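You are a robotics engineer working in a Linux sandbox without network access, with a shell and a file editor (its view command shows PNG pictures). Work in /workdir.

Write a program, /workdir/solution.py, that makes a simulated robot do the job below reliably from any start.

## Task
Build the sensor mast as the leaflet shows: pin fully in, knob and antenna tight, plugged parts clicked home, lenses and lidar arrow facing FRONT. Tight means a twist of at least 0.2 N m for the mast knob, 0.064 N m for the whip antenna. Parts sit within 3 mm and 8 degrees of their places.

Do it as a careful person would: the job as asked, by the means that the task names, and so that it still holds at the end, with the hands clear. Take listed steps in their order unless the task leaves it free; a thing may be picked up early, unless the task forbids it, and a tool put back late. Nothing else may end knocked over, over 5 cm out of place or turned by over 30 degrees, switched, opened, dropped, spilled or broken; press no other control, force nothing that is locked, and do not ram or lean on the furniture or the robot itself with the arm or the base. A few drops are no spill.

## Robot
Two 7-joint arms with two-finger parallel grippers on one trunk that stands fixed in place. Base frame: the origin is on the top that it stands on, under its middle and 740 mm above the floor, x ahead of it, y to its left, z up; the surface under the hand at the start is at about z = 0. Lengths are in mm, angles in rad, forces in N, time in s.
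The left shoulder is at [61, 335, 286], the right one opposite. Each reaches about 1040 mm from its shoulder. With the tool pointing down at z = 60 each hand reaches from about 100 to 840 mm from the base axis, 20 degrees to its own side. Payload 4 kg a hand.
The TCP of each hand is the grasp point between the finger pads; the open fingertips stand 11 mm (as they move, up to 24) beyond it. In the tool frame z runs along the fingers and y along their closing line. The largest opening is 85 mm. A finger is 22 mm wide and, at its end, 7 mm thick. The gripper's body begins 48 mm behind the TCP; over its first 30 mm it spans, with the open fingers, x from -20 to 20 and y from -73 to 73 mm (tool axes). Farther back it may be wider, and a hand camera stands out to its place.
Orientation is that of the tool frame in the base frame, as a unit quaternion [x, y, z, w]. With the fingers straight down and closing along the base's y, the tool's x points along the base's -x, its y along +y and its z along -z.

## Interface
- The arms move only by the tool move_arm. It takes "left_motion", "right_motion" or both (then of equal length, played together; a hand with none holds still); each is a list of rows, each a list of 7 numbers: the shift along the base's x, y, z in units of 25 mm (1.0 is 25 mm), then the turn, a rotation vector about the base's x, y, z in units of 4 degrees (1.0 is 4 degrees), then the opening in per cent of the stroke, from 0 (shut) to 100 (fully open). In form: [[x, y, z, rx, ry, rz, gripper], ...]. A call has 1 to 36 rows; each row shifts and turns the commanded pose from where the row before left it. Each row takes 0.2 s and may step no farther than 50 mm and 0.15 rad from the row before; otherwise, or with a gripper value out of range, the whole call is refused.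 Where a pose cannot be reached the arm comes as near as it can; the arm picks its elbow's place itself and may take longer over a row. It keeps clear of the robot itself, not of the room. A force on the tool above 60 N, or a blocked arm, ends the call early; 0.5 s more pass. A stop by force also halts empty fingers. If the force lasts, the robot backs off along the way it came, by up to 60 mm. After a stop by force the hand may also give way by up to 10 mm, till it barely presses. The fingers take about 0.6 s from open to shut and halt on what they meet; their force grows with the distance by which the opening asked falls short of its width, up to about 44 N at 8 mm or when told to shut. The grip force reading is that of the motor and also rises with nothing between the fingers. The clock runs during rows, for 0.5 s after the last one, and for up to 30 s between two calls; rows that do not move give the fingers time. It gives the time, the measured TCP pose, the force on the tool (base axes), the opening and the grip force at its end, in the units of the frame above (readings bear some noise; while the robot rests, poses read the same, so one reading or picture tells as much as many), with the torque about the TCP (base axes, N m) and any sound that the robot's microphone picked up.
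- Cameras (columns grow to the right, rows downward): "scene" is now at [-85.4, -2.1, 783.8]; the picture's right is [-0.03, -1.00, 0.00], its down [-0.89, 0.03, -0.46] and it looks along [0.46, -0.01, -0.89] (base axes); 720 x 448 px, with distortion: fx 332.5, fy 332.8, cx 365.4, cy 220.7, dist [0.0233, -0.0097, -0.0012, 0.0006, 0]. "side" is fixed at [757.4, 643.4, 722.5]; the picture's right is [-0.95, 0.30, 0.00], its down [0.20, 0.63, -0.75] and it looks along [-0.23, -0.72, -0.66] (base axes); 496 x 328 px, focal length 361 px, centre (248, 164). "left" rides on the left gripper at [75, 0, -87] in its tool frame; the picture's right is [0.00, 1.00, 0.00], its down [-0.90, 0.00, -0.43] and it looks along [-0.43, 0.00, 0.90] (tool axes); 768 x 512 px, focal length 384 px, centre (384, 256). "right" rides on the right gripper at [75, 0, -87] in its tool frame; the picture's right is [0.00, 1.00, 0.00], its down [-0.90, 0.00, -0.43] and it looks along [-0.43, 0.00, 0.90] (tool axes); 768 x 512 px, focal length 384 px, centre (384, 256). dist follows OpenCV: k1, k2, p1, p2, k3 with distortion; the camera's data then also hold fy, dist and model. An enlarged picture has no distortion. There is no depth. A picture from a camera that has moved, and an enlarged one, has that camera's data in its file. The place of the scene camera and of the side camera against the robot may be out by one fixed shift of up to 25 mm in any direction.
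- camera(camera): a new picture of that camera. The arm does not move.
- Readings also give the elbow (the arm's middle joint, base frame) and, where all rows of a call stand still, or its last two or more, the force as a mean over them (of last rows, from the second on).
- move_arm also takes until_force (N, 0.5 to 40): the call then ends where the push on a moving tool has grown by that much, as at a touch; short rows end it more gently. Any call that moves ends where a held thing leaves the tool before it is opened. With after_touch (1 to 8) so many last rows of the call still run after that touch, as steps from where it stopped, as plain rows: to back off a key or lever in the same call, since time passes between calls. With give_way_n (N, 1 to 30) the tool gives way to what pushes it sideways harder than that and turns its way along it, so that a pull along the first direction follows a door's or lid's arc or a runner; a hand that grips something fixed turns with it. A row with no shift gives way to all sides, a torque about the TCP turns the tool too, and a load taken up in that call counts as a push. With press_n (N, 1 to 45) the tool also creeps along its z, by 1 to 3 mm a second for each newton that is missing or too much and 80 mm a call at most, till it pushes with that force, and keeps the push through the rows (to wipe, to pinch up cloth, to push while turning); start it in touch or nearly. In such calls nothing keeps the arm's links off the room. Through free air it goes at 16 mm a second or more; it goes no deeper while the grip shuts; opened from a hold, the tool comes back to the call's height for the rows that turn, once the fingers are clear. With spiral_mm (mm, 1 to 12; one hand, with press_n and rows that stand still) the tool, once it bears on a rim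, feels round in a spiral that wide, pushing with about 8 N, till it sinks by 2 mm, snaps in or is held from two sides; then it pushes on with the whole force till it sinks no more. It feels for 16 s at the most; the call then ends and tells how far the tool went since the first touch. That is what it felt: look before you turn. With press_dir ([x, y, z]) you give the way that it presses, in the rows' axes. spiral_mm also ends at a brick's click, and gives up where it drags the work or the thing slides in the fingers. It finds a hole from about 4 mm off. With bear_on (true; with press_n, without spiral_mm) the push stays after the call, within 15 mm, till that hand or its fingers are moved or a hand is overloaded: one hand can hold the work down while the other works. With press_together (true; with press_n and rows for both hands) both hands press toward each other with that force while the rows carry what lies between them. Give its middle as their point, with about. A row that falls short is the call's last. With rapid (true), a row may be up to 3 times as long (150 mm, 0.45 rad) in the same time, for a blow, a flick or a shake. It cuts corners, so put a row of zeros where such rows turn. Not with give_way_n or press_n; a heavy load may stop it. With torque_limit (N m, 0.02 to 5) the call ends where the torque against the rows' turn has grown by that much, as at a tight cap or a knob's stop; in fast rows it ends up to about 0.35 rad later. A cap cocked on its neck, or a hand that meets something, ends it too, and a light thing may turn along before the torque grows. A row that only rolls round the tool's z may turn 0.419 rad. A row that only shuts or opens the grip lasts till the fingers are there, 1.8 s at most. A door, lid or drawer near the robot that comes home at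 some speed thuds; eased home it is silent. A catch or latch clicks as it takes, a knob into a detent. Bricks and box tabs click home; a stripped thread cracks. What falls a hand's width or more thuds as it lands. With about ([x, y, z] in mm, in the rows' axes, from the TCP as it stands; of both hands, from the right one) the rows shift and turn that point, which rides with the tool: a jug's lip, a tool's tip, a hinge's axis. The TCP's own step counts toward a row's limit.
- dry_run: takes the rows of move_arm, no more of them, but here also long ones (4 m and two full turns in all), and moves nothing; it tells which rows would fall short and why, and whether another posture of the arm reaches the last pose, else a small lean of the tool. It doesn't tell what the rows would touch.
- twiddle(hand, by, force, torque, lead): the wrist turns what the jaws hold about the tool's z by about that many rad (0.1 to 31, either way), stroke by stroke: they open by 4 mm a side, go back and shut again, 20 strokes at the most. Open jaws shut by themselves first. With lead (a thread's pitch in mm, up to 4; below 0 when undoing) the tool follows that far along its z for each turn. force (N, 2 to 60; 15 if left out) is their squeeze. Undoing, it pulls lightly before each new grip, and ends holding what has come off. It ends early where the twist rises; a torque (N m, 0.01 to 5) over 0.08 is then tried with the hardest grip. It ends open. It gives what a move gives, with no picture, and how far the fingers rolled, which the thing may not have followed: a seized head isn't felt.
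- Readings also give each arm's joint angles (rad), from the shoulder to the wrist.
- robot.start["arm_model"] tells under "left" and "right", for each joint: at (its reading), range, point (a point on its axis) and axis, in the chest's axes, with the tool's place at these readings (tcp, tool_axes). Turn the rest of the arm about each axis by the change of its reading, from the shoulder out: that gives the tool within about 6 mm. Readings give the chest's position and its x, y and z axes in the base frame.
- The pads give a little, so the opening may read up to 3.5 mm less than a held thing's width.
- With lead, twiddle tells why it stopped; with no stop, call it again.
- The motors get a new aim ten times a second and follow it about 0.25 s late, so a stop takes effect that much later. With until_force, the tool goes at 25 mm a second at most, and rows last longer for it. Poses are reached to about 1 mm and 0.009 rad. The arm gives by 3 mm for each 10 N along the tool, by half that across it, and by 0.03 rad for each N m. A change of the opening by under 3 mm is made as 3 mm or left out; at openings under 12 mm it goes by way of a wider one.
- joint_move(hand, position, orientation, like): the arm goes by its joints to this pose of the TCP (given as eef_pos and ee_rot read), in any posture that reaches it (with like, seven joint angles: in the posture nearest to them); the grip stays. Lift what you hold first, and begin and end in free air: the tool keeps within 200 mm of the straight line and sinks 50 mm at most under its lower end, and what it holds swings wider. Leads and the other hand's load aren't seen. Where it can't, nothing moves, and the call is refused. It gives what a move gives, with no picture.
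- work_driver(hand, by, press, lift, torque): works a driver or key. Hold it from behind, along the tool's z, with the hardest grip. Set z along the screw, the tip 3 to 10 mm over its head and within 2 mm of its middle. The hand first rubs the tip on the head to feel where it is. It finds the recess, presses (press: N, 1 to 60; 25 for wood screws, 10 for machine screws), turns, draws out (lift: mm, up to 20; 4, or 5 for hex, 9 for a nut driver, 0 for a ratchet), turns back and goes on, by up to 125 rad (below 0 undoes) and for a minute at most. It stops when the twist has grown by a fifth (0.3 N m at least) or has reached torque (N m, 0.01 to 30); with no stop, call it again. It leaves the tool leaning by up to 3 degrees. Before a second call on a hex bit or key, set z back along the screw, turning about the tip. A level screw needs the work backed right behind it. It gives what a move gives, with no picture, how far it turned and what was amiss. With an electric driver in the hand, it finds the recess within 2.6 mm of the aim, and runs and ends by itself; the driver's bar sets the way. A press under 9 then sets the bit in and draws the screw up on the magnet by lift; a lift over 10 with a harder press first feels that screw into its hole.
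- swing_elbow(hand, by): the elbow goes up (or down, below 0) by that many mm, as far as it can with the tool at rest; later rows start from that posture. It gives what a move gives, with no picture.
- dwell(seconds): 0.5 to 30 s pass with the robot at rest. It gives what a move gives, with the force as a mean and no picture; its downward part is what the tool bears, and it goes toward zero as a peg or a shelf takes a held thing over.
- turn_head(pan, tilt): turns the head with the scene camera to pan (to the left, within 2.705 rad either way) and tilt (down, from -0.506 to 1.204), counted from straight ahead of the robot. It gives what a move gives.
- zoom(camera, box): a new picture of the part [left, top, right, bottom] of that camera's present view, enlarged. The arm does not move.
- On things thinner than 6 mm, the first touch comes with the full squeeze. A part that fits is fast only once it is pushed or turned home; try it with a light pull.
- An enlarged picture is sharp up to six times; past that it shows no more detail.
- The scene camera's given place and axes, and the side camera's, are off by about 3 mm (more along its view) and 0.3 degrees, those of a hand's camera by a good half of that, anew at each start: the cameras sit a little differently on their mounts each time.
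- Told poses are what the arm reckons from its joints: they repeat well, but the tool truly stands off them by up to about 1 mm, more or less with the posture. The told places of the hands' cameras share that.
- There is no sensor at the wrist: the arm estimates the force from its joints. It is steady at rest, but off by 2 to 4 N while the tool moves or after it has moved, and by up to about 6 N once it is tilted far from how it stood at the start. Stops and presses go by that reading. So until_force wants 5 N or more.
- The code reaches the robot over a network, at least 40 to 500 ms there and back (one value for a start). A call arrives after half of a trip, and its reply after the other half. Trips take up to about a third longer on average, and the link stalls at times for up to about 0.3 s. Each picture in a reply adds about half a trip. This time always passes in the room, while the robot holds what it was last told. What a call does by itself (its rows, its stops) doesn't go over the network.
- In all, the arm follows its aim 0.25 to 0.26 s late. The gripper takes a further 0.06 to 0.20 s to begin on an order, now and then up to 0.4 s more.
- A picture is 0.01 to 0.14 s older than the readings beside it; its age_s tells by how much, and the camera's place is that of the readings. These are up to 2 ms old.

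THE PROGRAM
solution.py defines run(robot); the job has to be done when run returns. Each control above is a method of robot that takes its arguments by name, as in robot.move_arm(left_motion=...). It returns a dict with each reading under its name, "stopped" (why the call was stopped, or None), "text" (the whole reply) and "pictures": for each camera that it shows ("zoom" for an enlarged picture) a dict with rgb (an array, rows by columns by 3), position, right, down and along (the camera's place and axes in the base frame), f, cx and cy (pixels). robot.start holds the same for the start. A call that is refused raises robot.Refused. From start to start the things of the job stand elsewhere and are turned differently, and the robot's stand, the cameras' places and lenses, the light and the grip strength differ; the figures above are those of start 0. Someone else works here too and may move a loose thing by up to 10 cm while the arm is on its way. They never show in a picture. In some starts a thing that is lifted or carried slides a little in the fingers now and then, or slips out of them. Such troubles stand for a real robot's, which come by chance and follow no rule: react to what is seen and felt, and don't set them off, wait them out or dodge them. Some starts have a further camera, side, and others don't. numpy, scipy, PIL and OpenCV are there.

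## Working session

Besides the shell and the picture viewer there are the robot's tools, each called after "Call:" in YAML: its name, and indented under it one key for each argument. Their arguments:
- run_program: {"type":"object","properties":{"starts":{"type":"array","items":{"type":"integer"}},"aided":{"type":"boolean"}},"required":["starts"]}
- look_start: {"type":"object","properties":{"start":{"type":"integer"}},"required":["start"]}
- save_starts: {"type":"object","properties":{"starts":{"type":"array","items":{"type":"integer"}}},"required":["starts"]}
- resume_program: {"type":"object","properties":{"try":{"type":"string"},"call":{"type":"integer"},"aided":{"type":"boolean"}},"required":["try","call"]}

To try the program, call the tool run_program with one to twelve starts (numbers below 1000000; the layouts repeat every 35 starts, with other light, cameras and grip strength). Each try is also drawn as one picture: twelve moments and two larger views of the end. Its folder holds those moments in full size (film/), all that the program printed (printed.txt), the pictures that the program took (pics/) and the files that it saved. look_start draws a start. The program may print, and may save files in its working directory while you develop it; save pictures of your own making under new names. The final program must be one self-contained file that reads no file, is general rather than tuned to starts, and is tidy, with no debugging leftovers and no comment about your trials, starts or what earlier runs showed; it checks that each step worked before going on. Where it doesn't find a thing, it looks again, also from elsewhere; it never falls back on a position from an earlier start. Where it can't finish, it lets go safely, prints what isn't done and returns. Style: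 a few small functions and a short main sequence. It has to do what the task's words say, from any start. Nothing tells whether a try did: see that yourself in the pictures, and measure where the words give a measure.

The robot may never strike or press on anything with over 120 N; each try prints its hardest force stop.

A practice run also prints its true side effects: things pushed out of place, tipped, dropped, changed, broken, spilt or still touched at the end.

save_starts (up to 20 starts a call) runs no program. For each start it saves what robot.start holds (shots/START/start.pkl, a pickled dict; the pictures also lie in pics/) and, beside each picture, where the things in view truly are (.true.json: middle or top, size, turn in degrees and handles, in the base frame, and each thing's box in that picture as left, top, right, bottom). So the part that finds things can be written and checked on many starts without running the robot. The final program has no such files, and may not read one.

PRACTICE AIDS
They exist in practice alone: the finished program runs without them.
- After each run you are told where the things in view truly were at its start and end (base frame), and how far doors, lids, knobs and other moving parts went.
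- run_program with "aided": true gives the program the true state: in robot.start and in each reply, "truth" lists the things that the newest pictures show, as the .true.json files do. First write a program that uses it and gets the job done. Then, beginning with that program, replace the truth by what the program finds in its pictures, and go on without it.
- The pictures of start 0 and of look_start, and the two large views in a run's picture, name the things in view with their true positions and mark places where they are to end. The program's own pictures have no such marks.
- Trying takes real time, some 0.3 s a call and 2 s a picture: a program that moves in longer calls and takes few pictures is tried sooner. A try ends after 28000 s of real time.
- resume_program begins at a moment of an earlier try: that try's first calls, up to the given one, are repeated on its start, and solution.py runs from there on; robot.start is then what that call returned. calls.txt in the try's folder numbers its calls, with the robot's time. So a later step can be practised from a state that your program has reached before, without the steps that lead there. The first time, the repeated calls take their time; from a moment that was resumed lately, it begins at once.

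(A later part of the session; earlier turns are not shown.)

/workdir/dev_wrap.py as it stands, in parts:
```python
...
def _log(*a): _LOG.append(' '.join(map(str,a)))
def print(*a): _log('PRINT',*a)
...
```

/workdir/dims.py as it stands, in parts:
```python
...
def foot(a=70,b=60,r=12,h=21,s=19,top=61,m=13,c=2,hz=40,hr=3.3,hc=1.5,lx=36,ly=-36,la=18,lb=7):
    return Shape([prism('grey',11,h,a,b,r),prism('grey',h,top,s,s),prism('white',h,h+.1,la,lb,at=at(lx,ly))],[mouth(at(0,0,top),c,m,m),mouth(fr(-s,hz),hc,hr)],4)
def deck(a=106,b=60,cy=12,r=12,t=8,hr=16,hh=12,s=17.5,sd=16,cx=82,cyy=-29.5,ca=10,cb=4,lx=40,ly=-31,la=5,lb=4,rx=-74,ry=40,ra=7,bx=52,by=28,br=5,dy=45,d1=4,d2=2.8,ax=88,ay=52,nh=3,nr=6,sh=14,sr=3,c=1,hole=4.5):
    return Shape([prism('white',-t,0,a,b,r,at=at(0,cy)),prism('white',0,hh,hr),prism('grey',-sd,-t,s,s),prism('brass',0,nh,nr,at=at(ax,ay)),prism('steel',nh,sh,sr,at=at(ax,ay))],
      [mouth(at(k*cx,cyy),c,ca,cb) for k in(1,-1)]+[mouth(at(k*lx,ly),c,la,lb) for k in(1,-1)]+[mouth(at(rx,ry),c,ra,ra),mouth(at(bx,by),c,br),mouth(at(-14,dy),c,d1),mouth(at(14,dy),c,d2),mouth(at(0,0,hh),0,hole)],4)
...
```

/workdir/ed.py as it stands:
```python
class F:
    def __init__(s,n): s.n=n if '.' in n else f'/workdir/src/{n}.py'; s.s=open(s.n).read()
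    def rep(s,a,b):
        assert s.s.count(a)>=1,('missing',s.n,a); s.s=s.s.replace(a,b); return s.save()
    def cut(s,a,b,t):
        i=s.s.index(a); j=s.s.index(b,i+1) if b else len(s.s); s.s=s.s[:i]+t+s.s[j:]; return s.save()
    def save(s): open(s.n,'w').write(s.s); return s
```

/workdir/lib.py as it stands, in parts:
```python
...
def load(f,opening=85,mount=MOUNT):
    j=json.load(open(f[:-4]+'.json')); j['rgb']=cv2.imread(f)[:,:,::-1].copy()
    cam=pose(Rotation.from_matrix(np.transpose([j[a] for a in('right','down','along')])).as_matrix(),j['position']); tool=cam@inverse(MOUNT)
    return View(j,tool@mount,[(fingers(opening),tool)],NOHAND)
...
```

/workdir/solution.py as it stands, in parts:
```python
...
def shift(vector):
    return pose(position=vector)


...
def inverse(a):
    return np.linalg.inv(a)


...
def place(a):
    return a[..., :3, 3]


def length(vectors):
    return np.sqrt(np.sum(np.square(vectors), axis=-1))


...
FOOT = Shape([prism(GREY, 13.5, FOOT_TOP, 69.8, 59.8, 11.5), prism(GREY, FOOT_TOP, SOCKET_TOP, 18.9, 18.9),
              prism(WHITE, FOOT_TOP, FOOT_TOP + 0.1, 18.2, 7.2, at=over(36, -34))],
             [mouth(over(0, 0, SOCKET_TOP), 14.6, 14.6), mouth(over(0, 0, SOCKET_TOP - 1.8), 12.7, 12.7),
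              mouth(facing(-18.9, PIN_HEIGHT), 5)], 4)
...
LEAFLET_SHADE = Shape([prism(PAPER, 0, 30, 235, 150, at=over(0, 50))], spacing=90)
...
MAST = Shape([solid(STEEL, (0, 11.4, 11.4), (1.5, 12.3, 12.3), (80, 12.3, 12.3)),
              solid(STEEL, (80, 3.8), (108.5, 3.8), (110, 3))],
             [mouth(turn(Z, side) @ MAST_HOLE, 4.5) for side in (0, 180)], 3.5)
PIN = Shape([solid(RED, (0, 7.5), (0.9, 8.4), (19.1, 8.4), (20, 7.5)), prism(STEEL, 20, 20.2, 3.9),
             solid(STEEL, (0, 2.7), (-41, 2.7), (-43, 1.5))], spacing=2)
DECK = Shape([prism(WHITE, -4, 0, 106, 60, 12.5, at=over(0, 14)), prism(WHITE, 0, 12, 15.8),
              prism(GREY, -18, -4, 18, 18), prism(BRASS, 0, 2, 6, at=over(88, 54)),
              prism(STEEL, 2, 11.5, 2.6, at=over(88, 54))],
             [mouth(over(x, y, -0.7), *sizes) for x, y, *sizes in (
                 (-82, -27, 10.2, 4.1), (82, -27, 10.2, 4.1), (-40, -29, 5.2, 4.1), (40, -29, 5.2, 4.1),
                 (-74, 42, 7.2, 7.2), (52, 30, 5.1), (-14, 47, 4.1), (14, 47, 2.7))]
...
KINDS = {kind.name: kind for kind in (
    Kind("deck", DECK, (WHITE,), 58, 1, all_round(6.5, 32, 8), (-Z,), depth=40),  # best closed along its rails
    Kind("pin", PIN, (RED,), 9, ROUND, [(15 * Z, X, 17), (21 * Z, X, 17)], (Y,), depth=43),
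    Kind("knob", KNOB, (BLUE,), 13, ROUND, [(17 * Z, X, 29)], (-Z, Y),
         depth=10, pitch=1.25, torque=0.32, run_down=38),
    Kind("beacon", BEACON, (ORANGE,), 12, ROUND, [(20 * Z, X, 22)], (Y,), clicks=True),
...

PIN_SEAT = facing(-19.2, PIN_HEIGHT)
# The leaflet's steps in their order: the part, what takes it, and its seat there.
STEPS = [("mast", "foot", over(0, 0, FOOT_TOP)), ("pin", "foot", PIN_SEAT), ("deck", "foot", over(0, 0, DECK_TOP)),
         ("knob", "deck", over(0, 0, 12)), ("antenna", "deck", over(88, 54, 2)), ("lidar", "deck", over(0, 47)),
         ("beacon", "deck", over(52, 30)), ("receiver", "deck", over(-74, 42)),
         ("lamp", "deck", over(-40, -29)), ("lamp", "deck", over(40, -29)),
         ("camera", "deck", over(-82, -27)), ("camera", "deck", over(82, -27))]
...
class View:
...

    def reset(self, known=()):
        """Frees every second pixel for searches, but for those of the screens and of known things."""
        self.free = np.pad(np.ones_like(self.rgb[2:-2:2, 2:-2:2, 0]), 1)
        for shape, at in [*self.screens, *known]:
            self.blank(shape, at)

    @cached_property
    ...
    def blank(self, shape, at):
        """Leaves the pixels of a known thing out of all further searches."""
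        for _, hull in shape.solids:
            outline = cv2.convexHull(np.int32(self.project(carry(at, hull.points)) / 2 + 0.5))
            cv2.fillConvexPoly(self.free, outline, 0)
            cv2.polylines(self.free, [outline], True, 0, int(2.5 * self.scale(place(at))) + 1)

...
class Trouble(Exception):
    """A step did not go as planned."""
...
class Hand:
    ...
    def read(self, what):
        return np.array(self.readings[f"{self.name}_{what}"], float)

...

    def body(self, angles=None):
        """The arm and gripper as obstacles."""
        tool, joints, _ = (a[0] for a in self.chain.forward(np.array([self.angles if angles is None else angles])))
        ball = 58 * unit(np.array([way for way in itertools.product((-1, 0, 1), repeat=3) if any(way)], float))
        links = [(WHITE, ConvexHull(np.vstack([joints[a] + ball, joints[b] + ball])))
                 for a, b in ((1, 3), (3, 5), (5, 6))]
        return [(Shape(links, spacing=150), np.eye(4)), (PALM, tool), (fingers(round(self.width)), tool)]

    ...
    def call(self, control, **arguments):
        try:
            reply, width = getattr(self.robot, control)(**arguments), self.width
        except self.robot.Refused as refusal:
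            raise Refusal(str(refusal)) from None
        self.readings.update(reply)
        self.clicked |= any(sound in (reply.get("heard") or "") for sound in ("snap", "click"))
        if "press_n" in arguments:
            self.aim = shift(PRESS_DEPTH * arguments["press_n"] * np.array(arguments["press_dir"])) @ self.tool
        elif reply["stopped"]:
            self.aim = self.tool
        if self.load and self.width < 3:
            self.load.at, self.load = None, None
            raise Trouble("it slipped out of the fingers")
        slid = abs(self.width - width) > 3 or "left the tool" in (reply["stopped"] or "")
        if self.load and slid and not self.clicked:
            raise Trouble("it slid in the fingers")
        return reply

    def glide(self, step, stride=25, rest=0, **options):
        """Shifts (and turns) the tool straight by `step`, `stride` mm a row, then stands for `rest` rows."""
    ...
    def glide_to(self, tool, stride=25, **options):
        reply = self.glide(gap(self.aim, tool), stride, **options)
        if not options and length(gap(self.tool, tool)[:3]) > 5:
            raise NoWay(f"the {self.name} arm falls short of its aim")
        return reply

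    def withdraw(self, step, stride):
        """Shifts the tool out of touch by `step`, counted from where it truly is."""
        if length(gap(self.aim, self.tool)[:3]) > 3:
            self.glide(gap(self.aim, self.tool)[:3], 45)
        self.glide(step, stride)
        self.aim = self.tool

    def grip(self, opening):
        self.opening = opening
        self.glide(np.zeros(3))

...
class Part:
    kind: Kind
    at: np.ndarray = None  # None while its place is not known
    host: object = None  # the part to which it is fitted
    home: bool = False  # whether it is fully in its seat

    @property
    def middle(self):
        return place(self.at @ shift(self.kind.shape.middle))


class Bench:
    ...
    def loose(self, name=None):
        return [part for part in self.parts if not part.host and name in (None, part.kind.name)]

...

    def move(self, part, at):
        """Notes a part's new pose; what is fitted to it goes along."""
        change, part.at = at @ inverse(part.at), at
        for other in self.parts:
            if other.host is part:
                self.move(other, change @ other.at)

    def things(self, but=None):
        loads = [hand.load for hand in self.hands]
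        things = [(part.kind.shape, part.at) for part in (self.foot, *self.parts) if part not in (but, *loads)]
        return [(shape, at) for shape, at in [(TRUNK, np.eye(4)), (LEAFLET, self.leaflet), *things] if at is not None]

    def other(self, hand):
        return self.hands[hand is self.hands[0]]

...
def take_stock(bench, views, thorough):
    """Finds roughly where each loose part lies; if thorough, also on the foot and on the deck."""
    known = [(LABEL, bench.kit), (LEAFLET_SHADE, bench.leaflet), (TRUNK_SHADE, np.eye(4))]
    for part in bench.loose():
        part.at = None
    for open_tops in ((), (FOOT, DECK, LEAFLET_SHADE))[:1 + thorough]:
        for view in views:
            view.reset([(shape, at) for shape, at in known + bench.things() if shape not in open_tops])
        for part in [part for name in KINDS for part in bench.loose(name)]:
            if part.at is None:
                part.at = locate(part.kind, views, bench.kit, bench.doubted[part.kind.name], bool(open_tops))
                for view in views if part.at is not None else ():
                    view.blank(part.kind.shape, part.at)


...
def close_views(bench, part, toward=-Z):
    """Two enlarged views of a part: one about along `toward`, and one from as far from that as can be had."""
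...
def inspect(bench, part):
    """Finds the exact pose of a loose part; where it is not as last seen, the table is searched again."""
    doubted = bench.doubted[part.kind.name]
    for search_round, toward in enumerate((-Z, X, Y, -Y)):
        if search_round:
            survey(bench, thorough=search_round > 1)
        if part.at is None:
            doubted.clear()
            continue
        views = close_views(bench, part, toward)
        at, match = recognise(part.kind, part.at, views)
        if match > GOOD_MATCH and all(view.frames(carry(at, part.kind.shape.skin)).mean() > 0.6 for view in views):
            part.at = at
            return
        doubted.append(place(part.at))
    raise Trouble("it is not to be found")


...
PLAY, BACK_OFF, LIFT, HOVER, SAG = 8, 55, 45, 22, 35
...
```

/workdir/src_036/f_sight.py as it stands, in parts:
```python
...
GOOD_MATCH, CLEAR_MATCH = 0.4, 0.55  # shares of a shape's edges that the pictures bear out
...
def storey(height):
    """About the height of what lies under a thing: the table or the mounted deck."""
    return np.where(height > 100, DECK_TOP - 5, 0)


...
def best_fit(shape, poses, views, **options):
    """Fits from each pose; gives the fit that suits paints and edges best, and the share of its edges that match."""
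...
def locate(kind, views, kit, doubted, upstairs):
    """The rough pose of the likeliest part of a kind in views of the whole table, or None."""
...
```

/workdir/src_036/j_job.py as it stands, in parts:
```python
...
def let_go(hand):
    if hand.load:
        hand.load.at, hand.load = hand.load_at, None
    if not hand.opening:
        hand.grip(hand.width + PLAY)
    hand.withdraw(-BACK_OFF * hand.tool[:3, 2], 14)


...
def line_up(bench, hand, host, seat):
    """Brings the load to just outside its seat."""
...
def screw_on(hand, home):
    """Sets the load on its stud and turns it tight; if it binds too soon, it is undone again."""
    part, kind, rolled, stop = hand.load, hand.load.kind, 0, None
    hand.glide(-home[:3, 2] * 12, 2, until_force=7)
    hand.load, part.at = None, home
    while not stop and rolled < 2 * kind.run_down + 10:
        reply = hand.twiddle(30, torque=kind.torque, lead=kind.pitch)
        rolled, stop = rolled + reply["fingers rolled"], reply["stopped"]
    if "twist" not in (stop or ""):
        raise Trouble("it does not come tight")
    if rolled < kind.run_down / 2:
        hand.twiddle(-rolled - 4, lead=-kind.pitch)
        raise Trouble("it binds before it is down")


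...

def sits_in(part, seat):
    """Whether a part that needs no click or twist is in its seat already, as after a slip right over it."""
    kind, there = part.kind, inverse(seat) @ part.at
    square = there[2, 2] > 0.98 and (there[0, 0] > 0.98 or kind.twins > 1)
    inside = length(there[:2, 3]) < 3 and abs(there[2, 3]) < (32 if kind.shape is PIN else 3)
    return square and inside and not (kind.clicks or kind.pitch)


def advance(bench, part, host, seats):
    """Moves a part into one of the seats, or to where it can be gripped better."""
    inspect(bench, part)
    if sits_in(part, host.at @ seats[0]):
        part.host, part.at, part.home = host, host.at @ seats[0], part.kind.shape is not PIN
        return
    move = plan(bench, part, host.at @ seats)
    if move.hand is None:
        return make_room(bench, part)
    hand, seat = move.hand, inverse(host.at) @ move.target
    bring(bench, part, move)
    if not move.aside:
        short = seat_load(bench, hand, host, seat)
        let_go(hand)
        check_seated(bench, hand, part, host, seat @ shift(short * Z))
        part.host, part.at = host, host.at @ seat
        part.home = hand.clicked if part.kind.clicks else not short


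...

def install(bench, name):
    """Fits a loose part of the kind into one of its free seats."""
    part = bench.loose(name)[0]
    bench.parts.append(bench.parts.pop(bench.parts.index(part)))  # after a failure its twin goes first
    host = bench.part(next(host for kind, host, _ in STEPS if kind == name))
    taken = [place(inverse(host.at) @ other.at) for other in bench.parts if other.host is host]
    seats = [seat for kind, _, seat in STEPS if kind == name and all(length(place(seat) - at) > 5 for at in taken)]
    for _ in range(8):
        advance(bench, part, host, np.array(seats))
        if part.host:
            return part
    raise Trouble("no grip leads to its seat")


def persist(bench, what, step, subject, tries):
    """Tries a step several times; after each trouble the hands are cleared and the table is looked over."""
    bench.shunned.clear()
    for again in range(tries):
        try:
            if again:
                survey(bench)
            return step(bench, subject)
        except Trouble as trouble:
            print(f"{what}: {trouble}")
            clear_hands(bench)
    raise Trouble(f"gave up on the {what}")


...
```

View /workdir/runs/037_start180/film.png

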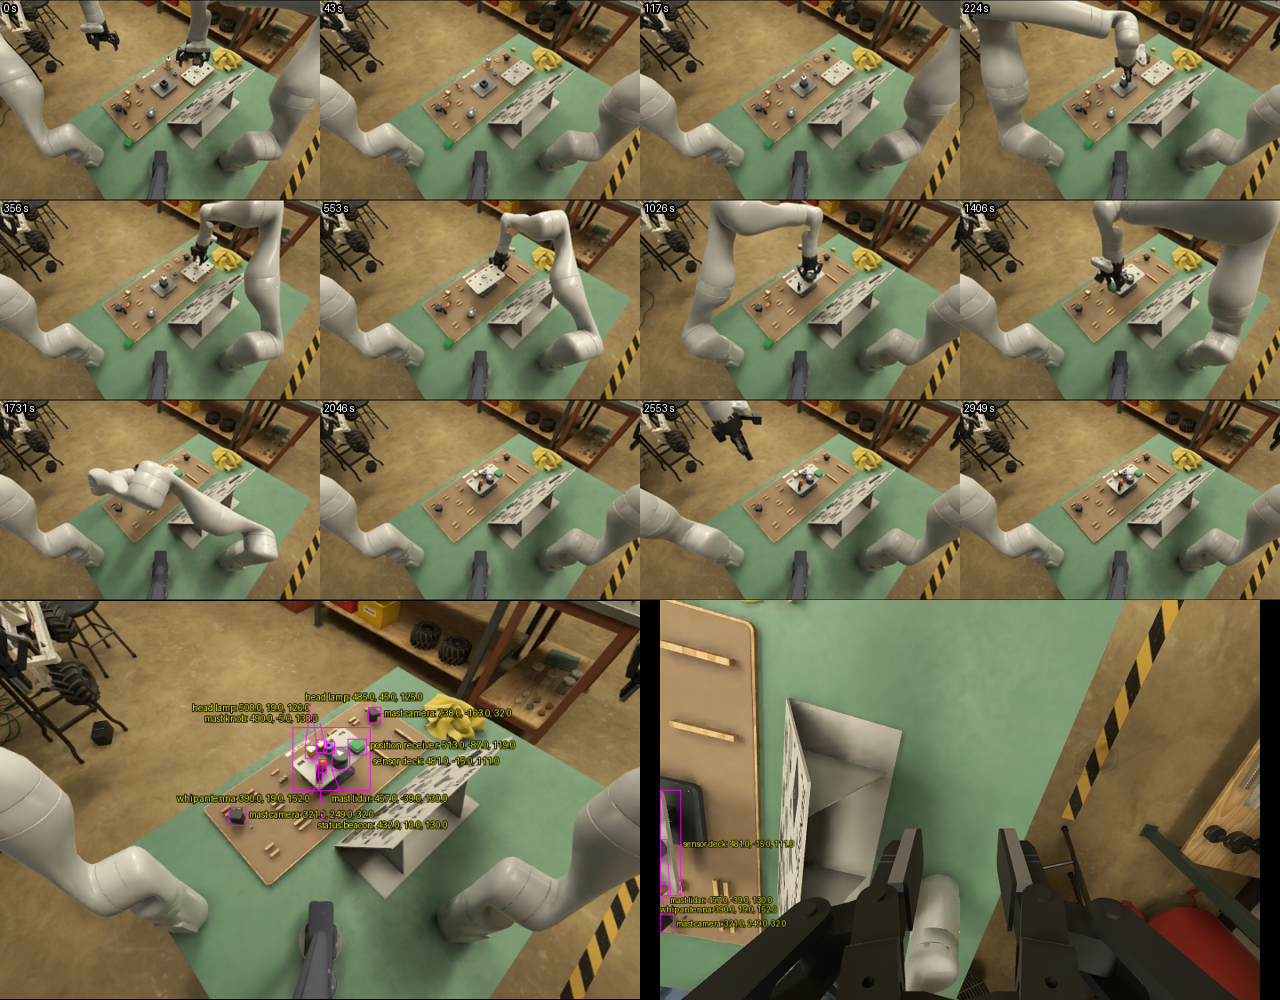

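```bash
cd /workdir && python - <<'E'
from ed import F
F('e_fit').rep('''    def reset(self, known=()):
        """Frees every second pixel for searches, but for those of the screens and of known things."""
        self.free = np.pad(np.ones_like(self.rgb[2:-2:2, 2:-2:2, 0]), 1)
        for shape, at in [*self.screens, *known]:
            self.blank(shape, at)
''','''    def reset(self, known=(), searched=()):
        """Frees every second pixel for searches, but for those of screens and known things not to be searched."""
        self.free = np.pad(np.ones_like(self.rgb[2:-2:2, 2:-2:2, 0]), 1)
        for shape, at in [*self.screens, *known]:
            if shape not in searched:
                self.blank(shape, at)
''')
F('c_kit').rep('''PIN_SEAT = facing''','''STAND = (FOOT, MAST, PIN, DECK)
PIN_SEAT = facing''')
F('g_hand').rep('''    def body(self, angles=None):''','''    def release(self):
        """Notes that the load has left the fingers, and gives it."""
        part, self.load = self.load, None
        part.at = part.left_at = self.load_at
        return part

    def body(self, angles=None):''').rep('''            self.load.at, self.load = None, None
''','''            self.release().at = None
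''')
F('h_bench').rep('''    home: bool = False  # whether it is fully in its seat
''','''    home: bool = False  # whether it is fully in its seat
    left_at: np.ndarray = None  # where it last left the fingers
''').rep('''    def move(self, part, at):''','''    def strayed(self, part):
        """Whether a loose part last left the fingers over the stand."""
        return part.left_at is not None and length(place(part.left_at - self.foot.at)[:2]) < 120

    def move(self, part, at):''').rep('''    """Finds roughly where each loose part lies; if thorough, also on the foot and on the deck."""''',
'''    """Finds roughly where each loose part lies; if thorough, also on the stand."""''').rep('''    for open_tops in ((), (FOOT, DECK, LEAFLET_SHADE))[:1 + thorough]:
        for view in views:
            view.reset([(shape, at) for shape, at in known + bench.things() if shape not in open_tops])
        for part in [part for name in KINDS for part in bench.loose(name)]:
            if part.at is None:
                part.at = locate(part.kind, views, bench.kit, bench.doubted[part.kind.name], bool(open_tops))
''','''    for searched in ((), (*STAND, LEAFLET_SHADE))[:1 + thorough]:
        for view in views:
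            view.reset(known + bench.things(), searched)
        for part in [part for name in KINDS for part in bench.loose(name)]:
            if part.at is None and (searched or not bench.strayed(part)):
                part.at = locate(part.kind, views, bench.kit, bench.doubted[part.kind.name], bool(searched))
''').rep('''        views = close_views(bench, part, toward)
        at, match = recognise''','''        views = close_views(bench, part, toward)
        for view in views if storey(part.middle[2]) else ():
            view.reset(searched=STAND)
        at, match = recognise''')
F('j_job').rep('''        hand.load.at, hand.load = hand.load_at, None
''','''        hand.release()
''').rep('''    part, kind, rolled, stop = hand.load, hand.load.kind, 0, None
''','''    kind, rolled, stop = hand.load.kind, 0, None
''').rep('''    hand.load, part.at = None, home
''','''    hand.release().at = home
''').cut('def sits_in(part, seat):','def advance(','').rep('''    if sits_in(part, host.at @ seats[0]):
        part.host, part.at, part.home = host, host.at @ seats[0], part.kind.shape is not PIN
        return
''','').cut('def install(bench, name):','def persist(','''def look_in_seat(bench, part, host, seat):
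    """Looks whether a strayed part has dropped into its seat; if it needs no click or twist, it stays there."""
    kind, home, last_seen = part.kind, host.at @ seat, part.at
    part.at = home
    at, match = best_fit(kind.shape, home @ shift(np.outer([0, 8, 16, 24], Z)), close_views(bench, part), reach=3)
    part.at, there = at if match > CLEAR_MATCH else last_seen, inverse(home) @ at
    inside = length(there[:2, 3]) < 3 and abs(there[2, 3]) < (32 if kind.shape is PIN else 3)
    square = there[2, 2] > 0.98 and (there[0, 0] > 0.98 or kind.twins > 1)
    if match > CLEAR_MATCH and inside and square and not (kind.clicks or kind.pitch):
        part.host, part.at, part.home = host, home, kind.shape is not PIN


def install(bench, name):
    """Fits a loose part of the kind, a strayed one first, into one of its free seats."""
    part = max(bench.loose(name), key=bench.strayed)
    bench.parts.append(bench.parts.pop(bench.parts.index(part)))  # after a failure its twin goes first
    host = bench.part(next(host for kind, host, _ in STEPS if kind == name))
    taken = [place(inverse(host.at) @ other.at) for other in bench.parts if other.host is host]
    seats = [seat for kind, _, seat in STEPS if kind == name and all(length(place(seat) - at) > 5 for at in taken)]
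    if bench.strayed(part):
        look_in_seat(bench, part, host, min(seats, key=lambda seat: length(place(host.at @ seat - part.left_at))))
    for _ in range(8):
        if not part.host:
            advance(bench, part, host, np.array(seats))
    if not part.host:
        raise Trouble("no grip leads to its seat")
    return part


''')
E
grep -n "def storey" -A4 src/f_sight.py; sed -n '/^def install/,/^def persist/p' src/j_job.py | head -5
cat > dev_drop.py <<'E'


# ---- DEV ONLY: lets go of parts at their seats on purpose, to exercise the recovery code
_enter, _click, _done, _persist = enter, click_home, set(), persist
def persist(bench, what, step, subject, tries): return _persist(bench, what, step, subject, min(tries, 4))
def enter(bench, hand, host, seat):
    part = hand.load; name = part.kind.name
    dice = np.random.default_rng(int(abs(hand.robot.start['pictures']['left']['rgb'].astype(int).sum())) % 100000 + sum(map(ord, name)))
    if name in DROP and name not in _done:
        _done.add(name)
        if dice.random() < DROP[name]:
            line_up(bench, hand, host, seat)
            deep = {'mast': dice.choice([10, 22]), 'pin': 22, 'deck': dice.choice([22, 38]), 'lidar': dice.choice([5.5, 10])}.get(name, dice.choice([4, 5.5, 12]))
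            hand.glide_to(host.at @ seat @ shift(deep * Z) @ inverse(hand.held), 3, until_force=9)
            _log('PRINT INJECT drop', name, deep)
            hand.release().at = None
            hand.grip(hand.width + PLAY)
            let_go(hand)
            raise Trouble('dropped on purpose')
    return _enter(bench, hand, host, seat)
DROP = dict(mast=.6, pin=.6, deck=.7, lidar=.6, beacon=.4, receiver=.3, lamp=.5, camera=.4)
def click_home(bench, hand, part, forces):
    _click(bench, hand, part, forces)
    if part.kind.name in ('receiver', 'camera') and hand.load and hand.clicked and 'push' not in _done:
        _done.add('push'); _log('PRINT INJECT push')
        hand.withdraw(0 * Z, 5)
        hand.glide(bench.foot.at[:3, 1] * 14, 2)
E
cat src/*.py dev_wrap.py dev_drop.py > solution.py; python -c "compile(open('solution.py').read(),'s','exec')"; python chk2.py 2>&1 | tail -5; awk 'length>120' src/*.py
```

```text
26:def storey(height):
27-    """About the height of what lies under a thing: the table or the mounted deck."""
28-    return np.where(height > 100, DECK_TOP - 5, 0)
29-
30-
def install(bench, name):
    """Fits a loose part of the kind, a strayed one first, into one of its free seats."""
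    part = max(bench.loose(name), key=bench.strayed)
    bench.parts.append(bench.parts.pop(bench.parts.index(part)))  # after a failure its twin goes first
    host = bench.part(next(host for kind, host, _ in STEPS if kind == name))
long edge_pull 25
unused _NAMES
unused __getattr__
unused o
unused ex
```

Call:
run_program:
  starts: [174,175,176,177,178,179,180,181]
  aided: true

```text
start 174: the program ran to its end; ended at 1407 s after 528 calls; force stops 0; side effects: none; picture: runs/038_start174/film.png
truly, at the start (base frame, mm): square mast middle [635.0, 295.0, 66.0], turned -180.0 degrees; lock pin middle [380.0, 291.0, 28.0], turned -180.0 degrees; sensor deck middle [738.0, 117.0, 30.0], turned -180.0 degrees; mast lidar middle [325.0, 115.0, 38.0], turned -180.0 degrees; mast knob middle [635.0, 230.0, 23.0], turned -180.0 degrees; whip antenna middle [210.0, 205.0, 47.0], turned -180.0 degrees; mast camera middle [729.0, 239.0, 32.0], turned -22.0 degrees; mast camera middle [142.0, 118.0, 32.0], turned -106.0 degrees; head lamp middle [867.0, 234.0, 20.0], turned 0.0 degrees; head lamp middle [149.0, 180.0, 22.0], turned 140.0 degrees; position receiver middle [273.0, 177.0, 24.0], turned -180.0 degrees; status beacon middle [211.0, 254.0, 22.0], turned -165.0 degrees; mast leaflet middle [392.0, -100.0, 133.0], turned -171.0 degrees; mast foot middle [500.0, 195.0, 36.0], turned -180.0 degrees; mast kit board middle [500.0, 200.0, 15.0], turned -180.0 degrees
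truly, at the end (base frame, mm): square mast middle [500.0, 195.0, 81.0], turned -180.0 degrees; sensor deck middle [500.0, 181.0, 111.0], turned -180.0 degrees; mast lidar middle [500.0, 147.0, 131.0], turned 180.0 degrees; mast knob middle [500.0, 195.0, 138.0], turned 169.0 degrees; whip antenna middle [412.0, 141.0, 153.0], turned 153.0 degrees; mast camera middle [582.0, 228.0, 127.0], turned -180.0 degrees; mast camera middle [418.0, 228.0, 127.0], turned 179.0 degrees; head lamp middle [540.0, 226.0, 124.0], turned -180.0 degrees; head lamp middle [460.0, 226.0, 124.0], turned -180.0 degrees; position receiver middle [574.0, 153.0, 119.0], turned -90.0 degrees; status beacon middle [448.0, 165.0, 130.0], turned 89.0 degrees

start 175: the program ran to its end; ended at 1581 s after 639 calls; force stops 0; side effects: none; picture: runs/038_start175/film.png
truly, at the start (base frame, mm): square mast middle [595.0, -235.0, 66.0], turned 90.0 degrees; lock pin middle [591.0, 20.0, 28.0], turned 90.0 degrees; sensor deck middle [417.0, -338.0, 30.0], turned 90.0 degrees; mast lidar middle [430.0, 44.0, 36.0], turned 172.0 degrees; mast knob middle [530.0, -235.0, 23.0], turned 90.0 degrees; whip antenna middle [505.0, 190.0, 47.0], turned 90.0 degrees; mast camera middle [626.0, -447.0, 26.0], turned 37.0 degrees; mast camera middle [427.0, 300.0, 20.0], turned 12.0 degrees; head lamp middle [639.0, -376.0, 22.0], turned -129.0 degrees; head lamp middle [595.0, 274.0, 14.0], turned 79.0 degrees; position receiver middle [557.0, 133.0, 24.0], turned 74.0 degrees; status beacon middle [629.0, 159.0, 22.0], turned 144.0 degrees; mast foot middle [495.0, -100.0, 36.0], turned 90.0 degrees; mast leaflet middle [194.0, -12.0, 133.0], turned 100.0 degrees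; mast kit board middle [500.0, -100.0, 15.0], turned 90.0 degrees; duster middle [356.0, -589.0, 17.0], its own corners [[328.0, -622.0, 1.0], [293.0, -499.0, 4.0], [322.0, -499.0, 1.0], [461.0, -633.0, 2.0]], 33% lying open
truly, at the end (base frame, mm): square mast middle [494.0, -99.0, 81.0], turned 90.0 degrees; lock pin middle [502.0, -99.0, 42.0], turned 91.0 degrees; sensor deck middle [480.0, -99.0, 111.0], turned 90.0 degrees; mast lidar middle [446.0, -99.0, 131.0], turned 90.0 degrees; mast knob middle [494.0, -99.0, 138.0], turned 36.0 degrees; whip antenna middle [440.0, -11.0, 153.0], turned 77.0 degrees; mast camera middle [527.0, -17.0, 127.0], turned 91.0 degrees; mast camera middle [528.0, -181.0, 127.0], turned 90.0 degrees; head lamp middle [525.0, -59.0, 124.0], turned 90.0 degrees; head lamp middle [525.0, -139.0, 124.0], turned 89.0 degrees; position receiver middle [452.0, -173.0, 119.0], turned 0.0 degrees; status beacon middle [464.0, -47.0, 130.0], turned 38.0 degrees; duster middle [356.0, -589.0, 17.0], its own corners [[328.0, -622.0, 1.0], [293.0, -499.0, 4.0], [322.0, -499.0, 1.0], [461.0, -633.0, 2.0]], 33% lying open

start 176: the program ran to its end; ended at 1705 s after 607 calls; force stops 0; side effects: none; picture: runs/038_start176/film.png
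truly, at the start (base frame, mm): square mast middle [695.0, -335.0, 66.0], turned 90.0 degrees; lock pin middle [691.0, -80.0, 28.0], turned 90.0 degrees; sensor deck middle [517.0, -438.0, 30.0], turned 90.0 degrees; mast lidar middle [515.0, -25.0, 38.0], turned 90.0 degrees; mast knob middle [630.0, -335.0, 23.0], turned 90.0 degrees; whip antenna middle [605.0, 90.0, 47.0], turned 90.0 degrees; mast camera middle [638.0, -599.0, 21.0], turned -11.0 degrees; mast camera middle [744.0, 187.0, 21.0], turned -79.0 degrees; head lamp middle [646.0, -524.0, 22.0], turned 113.0 degrees; head lamp middle [646.0, -20.0, 22.0], turned 134.0 degrees; position receiver middle [621.0, 136.0, 24.0], turned 173.0 degrees; status beacon middle [459.0, 126.0, 22.0], turned 55.0 degrees; mast leaflet middle [289.0, -239.0, 133.0], turned 92.0 degrees; duster middle [456.0, -689.0, 17.0], its own corners [[428.0, -722.0, 1.0], [393.0, -599.0, 4.0], [422.0, -599.0, 1.0], [561.0, -733.0, 2.0]], 33% lying open; mast foot middle [595.0, -200.0, 36.0], turned 90.0 degrees; mast kit board middle [600.0, -200.0, 15.0], turned 90.0 degrees
truly, at the end (base frame, mm): square mast middle [595.0, -200.0, 81.0], turned 90.0 degrees; lock pin middle [603.0, -200.0, 42.0], turned 89.0 degrees; sensor deck middle [581.0, -200.0, 111.0], turned 90.0 degrees; mast lidar middle [548.0, -200.0, 131.0], turned 90.0 degrees; mast knob middle [595.0, -200.0, 138.0], turned 95.0 degrees; whip antenna middle [541.0, -112.0, 153.0], turned 60.0 degrees; mast camera middle [628.0, -118.0, 127.0], turned 90.0 degrees; mast camera middle [629.0, -282.0, 127.0], turned 89.0 degrees; head lamp middle [627.0, -240.0, 124.0], turned 90.0 degrees; head lamp middle [626.0, -160.0, 124.0], turned 90.0 degrees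; position receiver middle [553.0, -274.0, 119.0], turned 90.0 degrees; status beacon middle [565.0, -148.0, 130.0], turned 50.0 degrees; duster middle [456.0, -689.0, 17.0], its own corners [[428.0, -722.0, 1.0], [393.0, -599.0, 4.0], [422.0, -599.0, 1.0], [561.0, -733.0, 2.0]], 33% lying open

start 177: the program ran to its end; ended at 1836 s after 671 calls; force stops 0; side effects: none; picture: runs/038_start177/film.png
truly, at the start (base frame, mm): square mast middle [658.0, -28.0, 66.0], turned 135.0 degrees; lock pin middle [474.0, 149.0, 28.0], turned 135.0 degrees; sensor deck middle [605.0, -227.0, 30.0], turned 135.0 degrees; mast lidar middle [324.0, 27.0, 36.0], turned 172.0 degrees; mast knob middle [612.0, -74.0, 23.0], turned 135.0 degrees; whip antenna middle [293.0, 209.0, 47.0], turned 135.0 degrees; mast camera middle [776.0, -68.0, 32.0], turned -75.0 degrees; mast camera middle [405.0, 112.0, 32.0], turned 150.0 degrees; head lamp middle [821.0, -227.0, 11.0], turned -23.0 degrees; head lamp middle [381.0, 259.0, 22.0], turned -173.0 degrees; position receiver middle [282.0, 111.0, 24.0], turned 124.0 degrees; status beacon middle [146.0, 144.0, 22.0], turned 135.0 degrees; mast leaflet middle [244.0, -175.0, 133.0], turned 132.0 degrees; mast foot middle [491.0, -4.0, 36.0], turned 135.0 degrees; mast kit board middle [495.0, 0.0, 15.0], turned 135.0 degrees
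truly, at the end (base frame, mm): square mast middle [491.0, -6.0, 81.0], turned 133.0 degrees; lock pin middle [497.0, -1.0, 42.0], turned 133.0 degrees; sensor deck middle [481.0, -16.0, 111.0], turned 133.0 degrees; mast lidar middle [456.0, -38.0, 131.0], turned 133.0 degrees; mast knob middle [491.0, -6.0, 138.0], turned 124.0 degrees; whip antenna middle [391.0, 22.0, 153.0], turned 129.0 degrees; mast camera middle [571.0, -43.0, 127.0], turned 133.0 degrees; mast camera middle [460.0, 77.0, 127.0], turned 133.0 degrees; head lamp middle [487.0, 45.0, 124.0], turned 133.0 degrees; head lamp middle [541.0, -14.0, 124.0], turned 133.0 degrees; position receiver middle [511.0, -89.0, 119.0], turned 133.0 degrees; status beacon middle [434.0, 12.0, 130.0], turned 61.0 degrees

start 178: the program ran to its end; ended at 1899 s after 701 calls; force stops 0; side effects: none; picture: runs/038_start178/film.png
truly, at the start (base frame, mm): square mast middle [695.0, -335.0, 66.0], turned 90.0 degrees; lock pin middle [690.0, -80.0, 28.0], turned 90.0 degrees; sensor deck middle [517.0, -438.0, 30.0], turned 90.0 degrees; mast lidar middle [529.0, -60.0, 36.0], turned 46.0 degrees; mast knob middle [630.0, -335.0, 23.0], turned 90.0 degrees; whip antenna middle [605.0, 90.0, 47.0], turned 90.0 degrees; mast camera middle [745.0, -521.0, 32.0], turned -62.0 degrees; mast camera middle [451.0, 123.0, 32.0], turned 6.0 degrees; head lamp middle [681.0, -607.0, 11.0], turned -78.0 degrees; head lamp middle [734.0, 53.0, 22.0], turned 49.0 degrees; position receiver middle [610.0, 200.0, 13.0], turned -110.0 degrees; status beacon middle [508.0, 58.0, 22.0], turned -95.0 degrees; duster middle [456.0, -689.0, 17.0], its own corners [[428.0, -722.0, 1.0], [393.0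, -599.0, 4.0], [422.0, -599.0, 1.0], [561.0, -733.0, 2.0]], 33% lying open; mast leaflet middle [297.0, -236.0, 133.0], turned 91.0 degrees; mast foot middle [595.0, -200.0, 36.0], turned 90.0 degrees; mast kit board middle [600.0, -200.0, 15.0], turned 90.0 degrees
truly, at the end (base frame, mm): square mast middle [595.0, -200.0, 81.0], turned 90.0 degrees; lock pin middle [603.0, -200.0, 42.0], turned 89.0 degrees; sensor deck middle [581.0, -200.0, 111.0], turned 90.0 degrees; mast lidar middle [548.0, -200.0, 131.0], turned 89.0 degrees; mast knob middle [595.0, -200.0, 138.0], turned 81.0 degrees; whip antenna middle [541.0, -112.0, 153.0], turned 9.0 degrees; mast camera middle [629.0, -118.0, 127.0], turned 89.0 degrees; mast camera middle [628.0, -282.0, 127.0], turned 89.0 degrees; head lamp middle [626.0, -160.0, 124.0], turned 89.0 degrees; head lamp middle [626.0, -240.0, 124.0], turned 89.0 degrees; position receiver middle [553.0, -274.0, 119.0], turned 179.0 degrees; status beacon middle [565.0, -148.0, 130.0], turned 161.0 degrees; duster middle [456.0, -689.0, 17.0], its own corners [[428.0, -722.0, 1.0], [393.0, -599.0, 4.0], [422.0, -599.0, 1.0], [561.0, -733.0, 2.0]], 33% lying open

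start 179: the program ran to its end; ended at 1836 s after 698 calls; force stops 0; side effects: none; picture: runs/038_start179/film.png
truly, at the start (base frame, mm): square mast middle [645.0, -285.0, 66.0], turned 90.0 degrees; lock pin middle [640.0, -30.0, 28.0], turned 90.0 degrees; sensor deck middle [467.0, -388.0, 30.0], turned 90.0 degrees; mast lidar middle [465.0, 25.0, 38.0], turned 90.0 degrees; mast knob middle [580.0, -285.0, 23.0], turned 90.0 degrees; whip antenna middle [555.0, 140.0, 47.0], turned 90.0 degrees; mast camera middle [575.0, -499.0, 32.0], turned -85.0 degrees; mast camera middle [654.0, 123.0, 32.0], turned 67.0 degrees; head lamp middle [562.0, -367.0, 22.0], turned 70.0 degrees; head lamp middle [700.0, 202.0, 22.0], turned -65.0 degrees; position receiver middle [517.0, 227.0, 14.0], turned 149.0 degrees; status beacon middle [457.0, 150.0, 37.0], turned 18.0 degrees; mast leaflet middle [268.0, -245.0, 133.0], turned 91.0 degrees; mast foot middle [545.0, -150.0, 36.0], turned 90.0 degrees; mast kit board middle [550.0, -150.0, 15.0], turned 90.0 degrees
truly, at the end (base frame, mm): square mast middle [545.0, -150.0, 81.0], turned 90.0 degrees; lock pin middle [553.0, -150.0, 42.0], turned 89.0 degrees; sensor deck middle [531.0, -150.0, 111.0], turned 90.0 degrees; mast lidar middle [497.0, -150.0, 131.0], turned 90.0 degrees; mast knob middle [545.0, -150.0, 138.0], turned 81.0 degrees; whip antenna middle [491.0, -62.0, 153.0], turned 57.0 degrees; mast camera middle [578.0, -68.0, 127.0], turned 91.0 degrees; mast camera middle [579.0, -232.0, 127.0], turned 89.0 degrees; head lamp middle [576.0, -110.0, 124.0], turned 90.0 degrees; head lamp middle [576.0, -190.0, 124.0], turned 90.0 degrees; position receiver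 middle [503.0, -224.0, 119.0], turned 90.0 degrees; status beacon middle [515.0, -98.0, 130.0], turned 35.0 degrees; duster middle [406.0, -639.0, 17.0], its own corners [[378.0, -672.0, 1.0], [343.0, -549.0, 4.0], [372.0, -549.0, 1.0], [511.0, -683.0, 2.0]], 33% lying open

start 180: the program ran to its end; ended at 1852 s after 652 calls; force stops 0; side effects: none; picture: runs/038_start180/film.png
truly, at the start (base frame, mm): square mast middle [658.0, -28.0, 66.0], turned 135.0 degrees; lock pin middle [474.0, 149.0, 28.0], turned 135.0 degrees; sensor deck middle [605.0, -227.0, 30.0], turned 135.0 degrees; mast lidar middle [284.0, 63.0, 38.0], turned 65.0 degrees; mast knob middle [590.0, -77.0, 23.0], turned -84.0 degrees; whip antenna middle [293.0, 209.0, 47.0], turned 135.0 degrees; mast camera middle [738.0, -163.0, 32.0], turned 14.0 degrees; mast camera middle [321.0, 249.0, 32.0], turned 84.0 degrees; head lamp middle [849.0, -215.0, 11.0], turned -13.0 degrees; head lamp middle [435.0, 219.0, 22.0], turned -33.0 degrees; position receiver middle [131.0, 168.0, 14.0], turned -21.0 degrees; status beacon middle [352.0, 200.0, 22.0], turned -126.0 degrees; mast leaflet middle [321.0, -246.0, 133.0], turned 133.0 degrees; mast foot middle [491.0, -4.0, 36.0], turned 135.0 degrees; mast kit board middle [495.0, 0.0, 15.0], turned 135.0 degrees
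truly, at the end (base frame, mm): square mast middle [490.0, -3.0, 81.0], turned 136.0 degrees; lock pin middle [496.0, 2.0, 42.0], turned 136.0 degrees; sensor deck middle [480.0, -13.0, 111.0], turned 136.0 degrees; mast lidar middle [457.0, -37.0, 131.0], turned 136.0 degrees; mast knob middle [490.0, -3.0, 138.0], turned -85.0 degrees; whip antenna middle [389.0, 20.0, 153.0], turned 128.0 degrees; mast camera middle [454.0, 78.0, 127.0], turned 136.0 degrees; mast camera middle [572.0, -36.0, 127.0], turned 136.0 degrees; head lamp middle [541.0, -8.0, 124.0], turned 136.0 degrees; head lamp middle [483.0, 48.0, 124.0], turned 137.0 degrees; position receiver middle [514.0, -85.0, 119.0], turned -45.0 degrees; status beacon middle [432.0, 12.0, 130.0], turned 82.0 degrees

start 181: the program ran to its end; ended at 1893 s after 714 calls; force stops 0; side effects: none; picture: runs/038_start181/film.png
truly, at the start (base frame, mm): square mast middle [635.0, 295.0, 66.0], turned 180.0 degrees; lock pin middle [380.0, 291.0, 28.0], turned 180.0 degrees; sensor deck middle [738.0, 117.0, 30.0], turned -180.0 degrees; mast lidar middle [367.0, 131.0, 36.0], turned 155.0 degrees; mast knob middle [650.0, 246.0, 23.0], turned -15.0 degrees; whip antenna middle [210.0, 205.0, 47.0], turned -180.0 degrees; mast camera middle [779.0, 265.0, 32.0], turned -170.0 degrees; mast camera middle [273.0, 199.0, 32.0], turned 177.0 degrees; head lamp middle [747.0, 328.0, 22.0], turned 84.0 degrees; head lamp middle [173.0, 56.0, 22.0], turned -21.0 degrees; position receiver middle [294.0, 261.0, 24.0], turned -21.0 degrees; status beacon middle [107.0, 154.0, 11.0], turned -175.0 degrees; mast leaflet middle [421.0, -89.0, 133.0], turned -178.0 degrees; mast foot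 middle [500.0, 195.0, 36.0], turned 180.0 degrees; mast kit board middle [500.0, 200.0, 15.0], turned 180.0 degrees
truly, at the end (base frame, mm): square mast middle [500.0, 194.0, 81.0], turned -180.0 degrees; lock pin middle [500.0, 203.0, 42.0], turned 180.0 degrees; sensor deck middle [500.0, 180.0, 111.0], turned -180.0 degrees; mast lidar middle [500.0, 147.0, 131.0], turned -180.0 degrees; mast knob middle [500.0, 194.0, 138.0], turned -25.0 degrees; whip antenna middle [412.0, 140.0, 153.0], turned 139.0 degrees; mast camera middle [582.0, 228.0, 127.0], turned -180.0 degrees; mast camera middle [418.0, 227.0, 127.0], turned 179.0 degrees; head lamp middle [460.0, 226.0, 124.0], turned -179.0 degrees; head lamp middle [540.0, 226.0, 124.0], turned -179.0 degrees; position receiver middle [574.0, 152.0, 119.0], turned -90.0 degrees; status beacon middle [448.0, 164.0, 130.0], turned -60.0 degrees
```

```bash
cd /workdir && rm -rf src_038 && cp -r src src_038 && for s in 174 175 176 177 178 179 180 181; do echo "== $s"; grep -h "PRINT\|CRASH" runs/038_start$s/log.txt | grep -v "on purpose" | cut -c7-110 | sed 's/INJECT //' | uniq -c | sed 's/^ *1 //; s/^ *//' | tr '\n' ';' ; echo; done; grep -h "look_in_seat" runs/038*/log.txt | sed -E 's/.*look_in_seat //; s/ n1 d/ d/; s/\] \[.*\] mid.*tilt/] tilt/' | sort | tr '\n' ';'; echo; python - <<'E'
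import pickle
st,calls=pickle.load(open('runs/038_start174/rec.pkl','rb'))
L=[(i,t['centre']) for i,(n,k,r) in enumerate(calls) if isinstance(r,dict) for t in r.get('truth') or [] if 'pin' in t['name']]
print(L[-3:],len(calls))
E
tail -14 runs/038_start174/log.txt | cut -c1-130
```

```text
== 174
drop pin 22;drop lidar 5.5;The sensor mast is built.;
== 175
drop deck 38;drop lidar 5.5;drop lamp 5.5;drop camera 12.0;push;camera: it slipped out of the fingers;The sensor mast is built.;
== 176
drop pin 22;drop deck 38;drop lidar 10.0;drop beacon 5.5;receiver: it no longer lies where it was;The sensor mast is built.;
== 177
drop pin 22;drop beacon 5.5;drop receiver 5.5;push;drop camera 5.5;camera: it slipped out of the fingers;The sensor mast is built.;
== 178
drop mast 10;drop pin 22;drop deck 22;antenna: it slid in the fingers;beacon: it slipped out of the fingers;receiver: the fingers did not close on it as planned;drop lamp 12.0;drop camera 12.0;The sensor mast is built.;
== 179
drop mast 22;drop pin 22;drop deck 22;drop lidar 10.0;drop beacon 12.0;drop receiver 5.5;lamp: it no longer lies where it was;drop camera 5.5;The sensor mast is built.;
== 180
drop mast 22;drop pin 22;drop deck 38;drop lidar 5.5;drop camera 12.0;push;The sensor mast is built.;
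== 181
drop mast 10;drop lidar 5.5;2 beacon: no free way for the left arm;beacon: the deck is not where it was;The sensor mast is built.;
beacon m0.09 d [0.3 -1.2 12.7] tilt [28];beacon m0.75 d [0.5 0.3 2.5] tilt [2];beacon m0.78 d [-0.9 -0.0 0.3] tilt [2];beacon m0.82 d [0.2 0.2 2.1] tilt [1];camera m0.73 d [-0.1 0.1 -0.3] tilt [1];camera m0.76 d [-0.3 0.4 1.5] tilt [1];camera m0.76 d [0.7 0.6 1.1] tilt [1];camera m0.77 d [-0.4 0.9 0.6] tilt [1];camera m0.78 d [-0.2 0.4 1.0] tilt [1];deck m0.76 d [0.4 0.1 0.9] tilt [2];deck m0.77 d [0.0 -0.5 1.3] tilt [2];deck m0.79 d [0.6 0.5 2.0] tilt [2];deck m0.82 d [-0.3 -0.9 0.8] tilt [2];deck m0.82 d [1.6 -0.1 -1.1] tilt [2];lamp m0.79 d [0.5 1.4 2.9] tilt [1];lamp m0.81 d [-0.1 -0.1 2.3] tilt [1];lidar m0.76 d [0.3 0.8 -0.7] tilt [1];lidar m0.77 d [-0.5 0.2 0.1] tilt [1];lidar m0.77 d [-1.1 0.6 0.8] tilt [1];lidar m0.80 d [-0.4 0.2 0.2] tilt [1];lidar m0.82 d [-0.1 -0.2 -0.0] tilt [1];lidar m0.82 d [0.2 -0.7 -0.1] tilt [1];mast m0.61 d [0.0 1.7 0.4] tilt [1];mast m0.66 d [1.1 -0.2 0.2] tilt [0];mast m0.69 d [0.7 1.4 1.9] tilt [0];mast m0.71 d [-0.1 -0.1 1.3] tilt [0];pin m0.66 d [14.1 15.1 0.7] tilt [93];pin m0.68 d [14.8 14.2 0.1] tilt [93];pin m0.68 d [21.5 0.0 -0.5] tilt [94];pin m0.68 d [21.7 0.1 -0.8] tilt [93];pin m0.71 d [-1.2 21.8 -1.2] tilt [93];pin m0.71 d [21.5 0.8 -1.6] tilt [94];receiver m0.83 d [-1.0 0.3 0.4] tilt [1];receiver m0.86 d [-0.0 0.7 -1.9] tilt [1];
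[(525, [500.0, 203.0, 42.0]), (526, [500.0, 203.0, 42.0]), (527, [500.0, 203.0, 42.0])] 528
  #516 t1374 l move_ [0.0 0.0 0.0] {'press_n': 27, 'press_dir': '[-0.1 -0.0 -1.0]', 'give_way_n': 2} p [585.5 220.3 169.9] F [1 0 
  #517 t1376 l move_ [0.0 0.0 0.0] {'press_n': 33, 'press_dir': '[-0.1 -0.0 -1.0]', 'give_way_n': 2} p [586.5 221.4 169.2] F [1 1 
  #518 t1377 l move_ [1.8 0.6 23.0]  p [582.9 221.6 172.2] F [2 -2 4] w 0.0  
  #519 t1378 l move_ [-0.1 -0.5 22.9]  p [580.7 220.3 192.7] F [-0 -1 -1] w 0.0  
  #520 t1379 l move_ [0.0 0.0 0.0]  p [580.6 220.4 192.2] F [-0 -1 -2] w 0.0  {'M': [-0.4, -1.3, -1.43]}
  #521 t1391 l joint   p [500.9 316.5 192.6] F [-1 -0 1] w 0.0  
  #522 t1392 l joint   p [501.5 316.8 57.1] F [-0 -2 1] w 0.0  
  #523 t1396 l move_ [-0.1 -56.0 -0.0] {'until_force': 9} p [501.4 259.7 57.4] F [0 -1 -0] w 0.0  
  #524 t1398 l move_ [-0.0 -13.0 0.0] {'until_force': 8} p [500.8 253.2 58.0] F [-2 3 -2] w 0.0 stopped in row 11 (left hand): tou
  #525 t1400 l move_ [0.1 62.0 0.0]  p [501.6 314.6 58.3] F [-0 -1 0] w 0.0  
PRINT The sensor mast is built.
  #526 t1401 r joint   p [379.8 -569.8 429.9] F [-0 1 -1] w 46.7  
  #527 t1404 l joint   p [507.9 445.7 237.9] F [-0 -2 -2] w 0.0  
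  #528 t1407 l joint   p [379.8 569.6 430.5] F [1 -3 -1] w 0.0  
```

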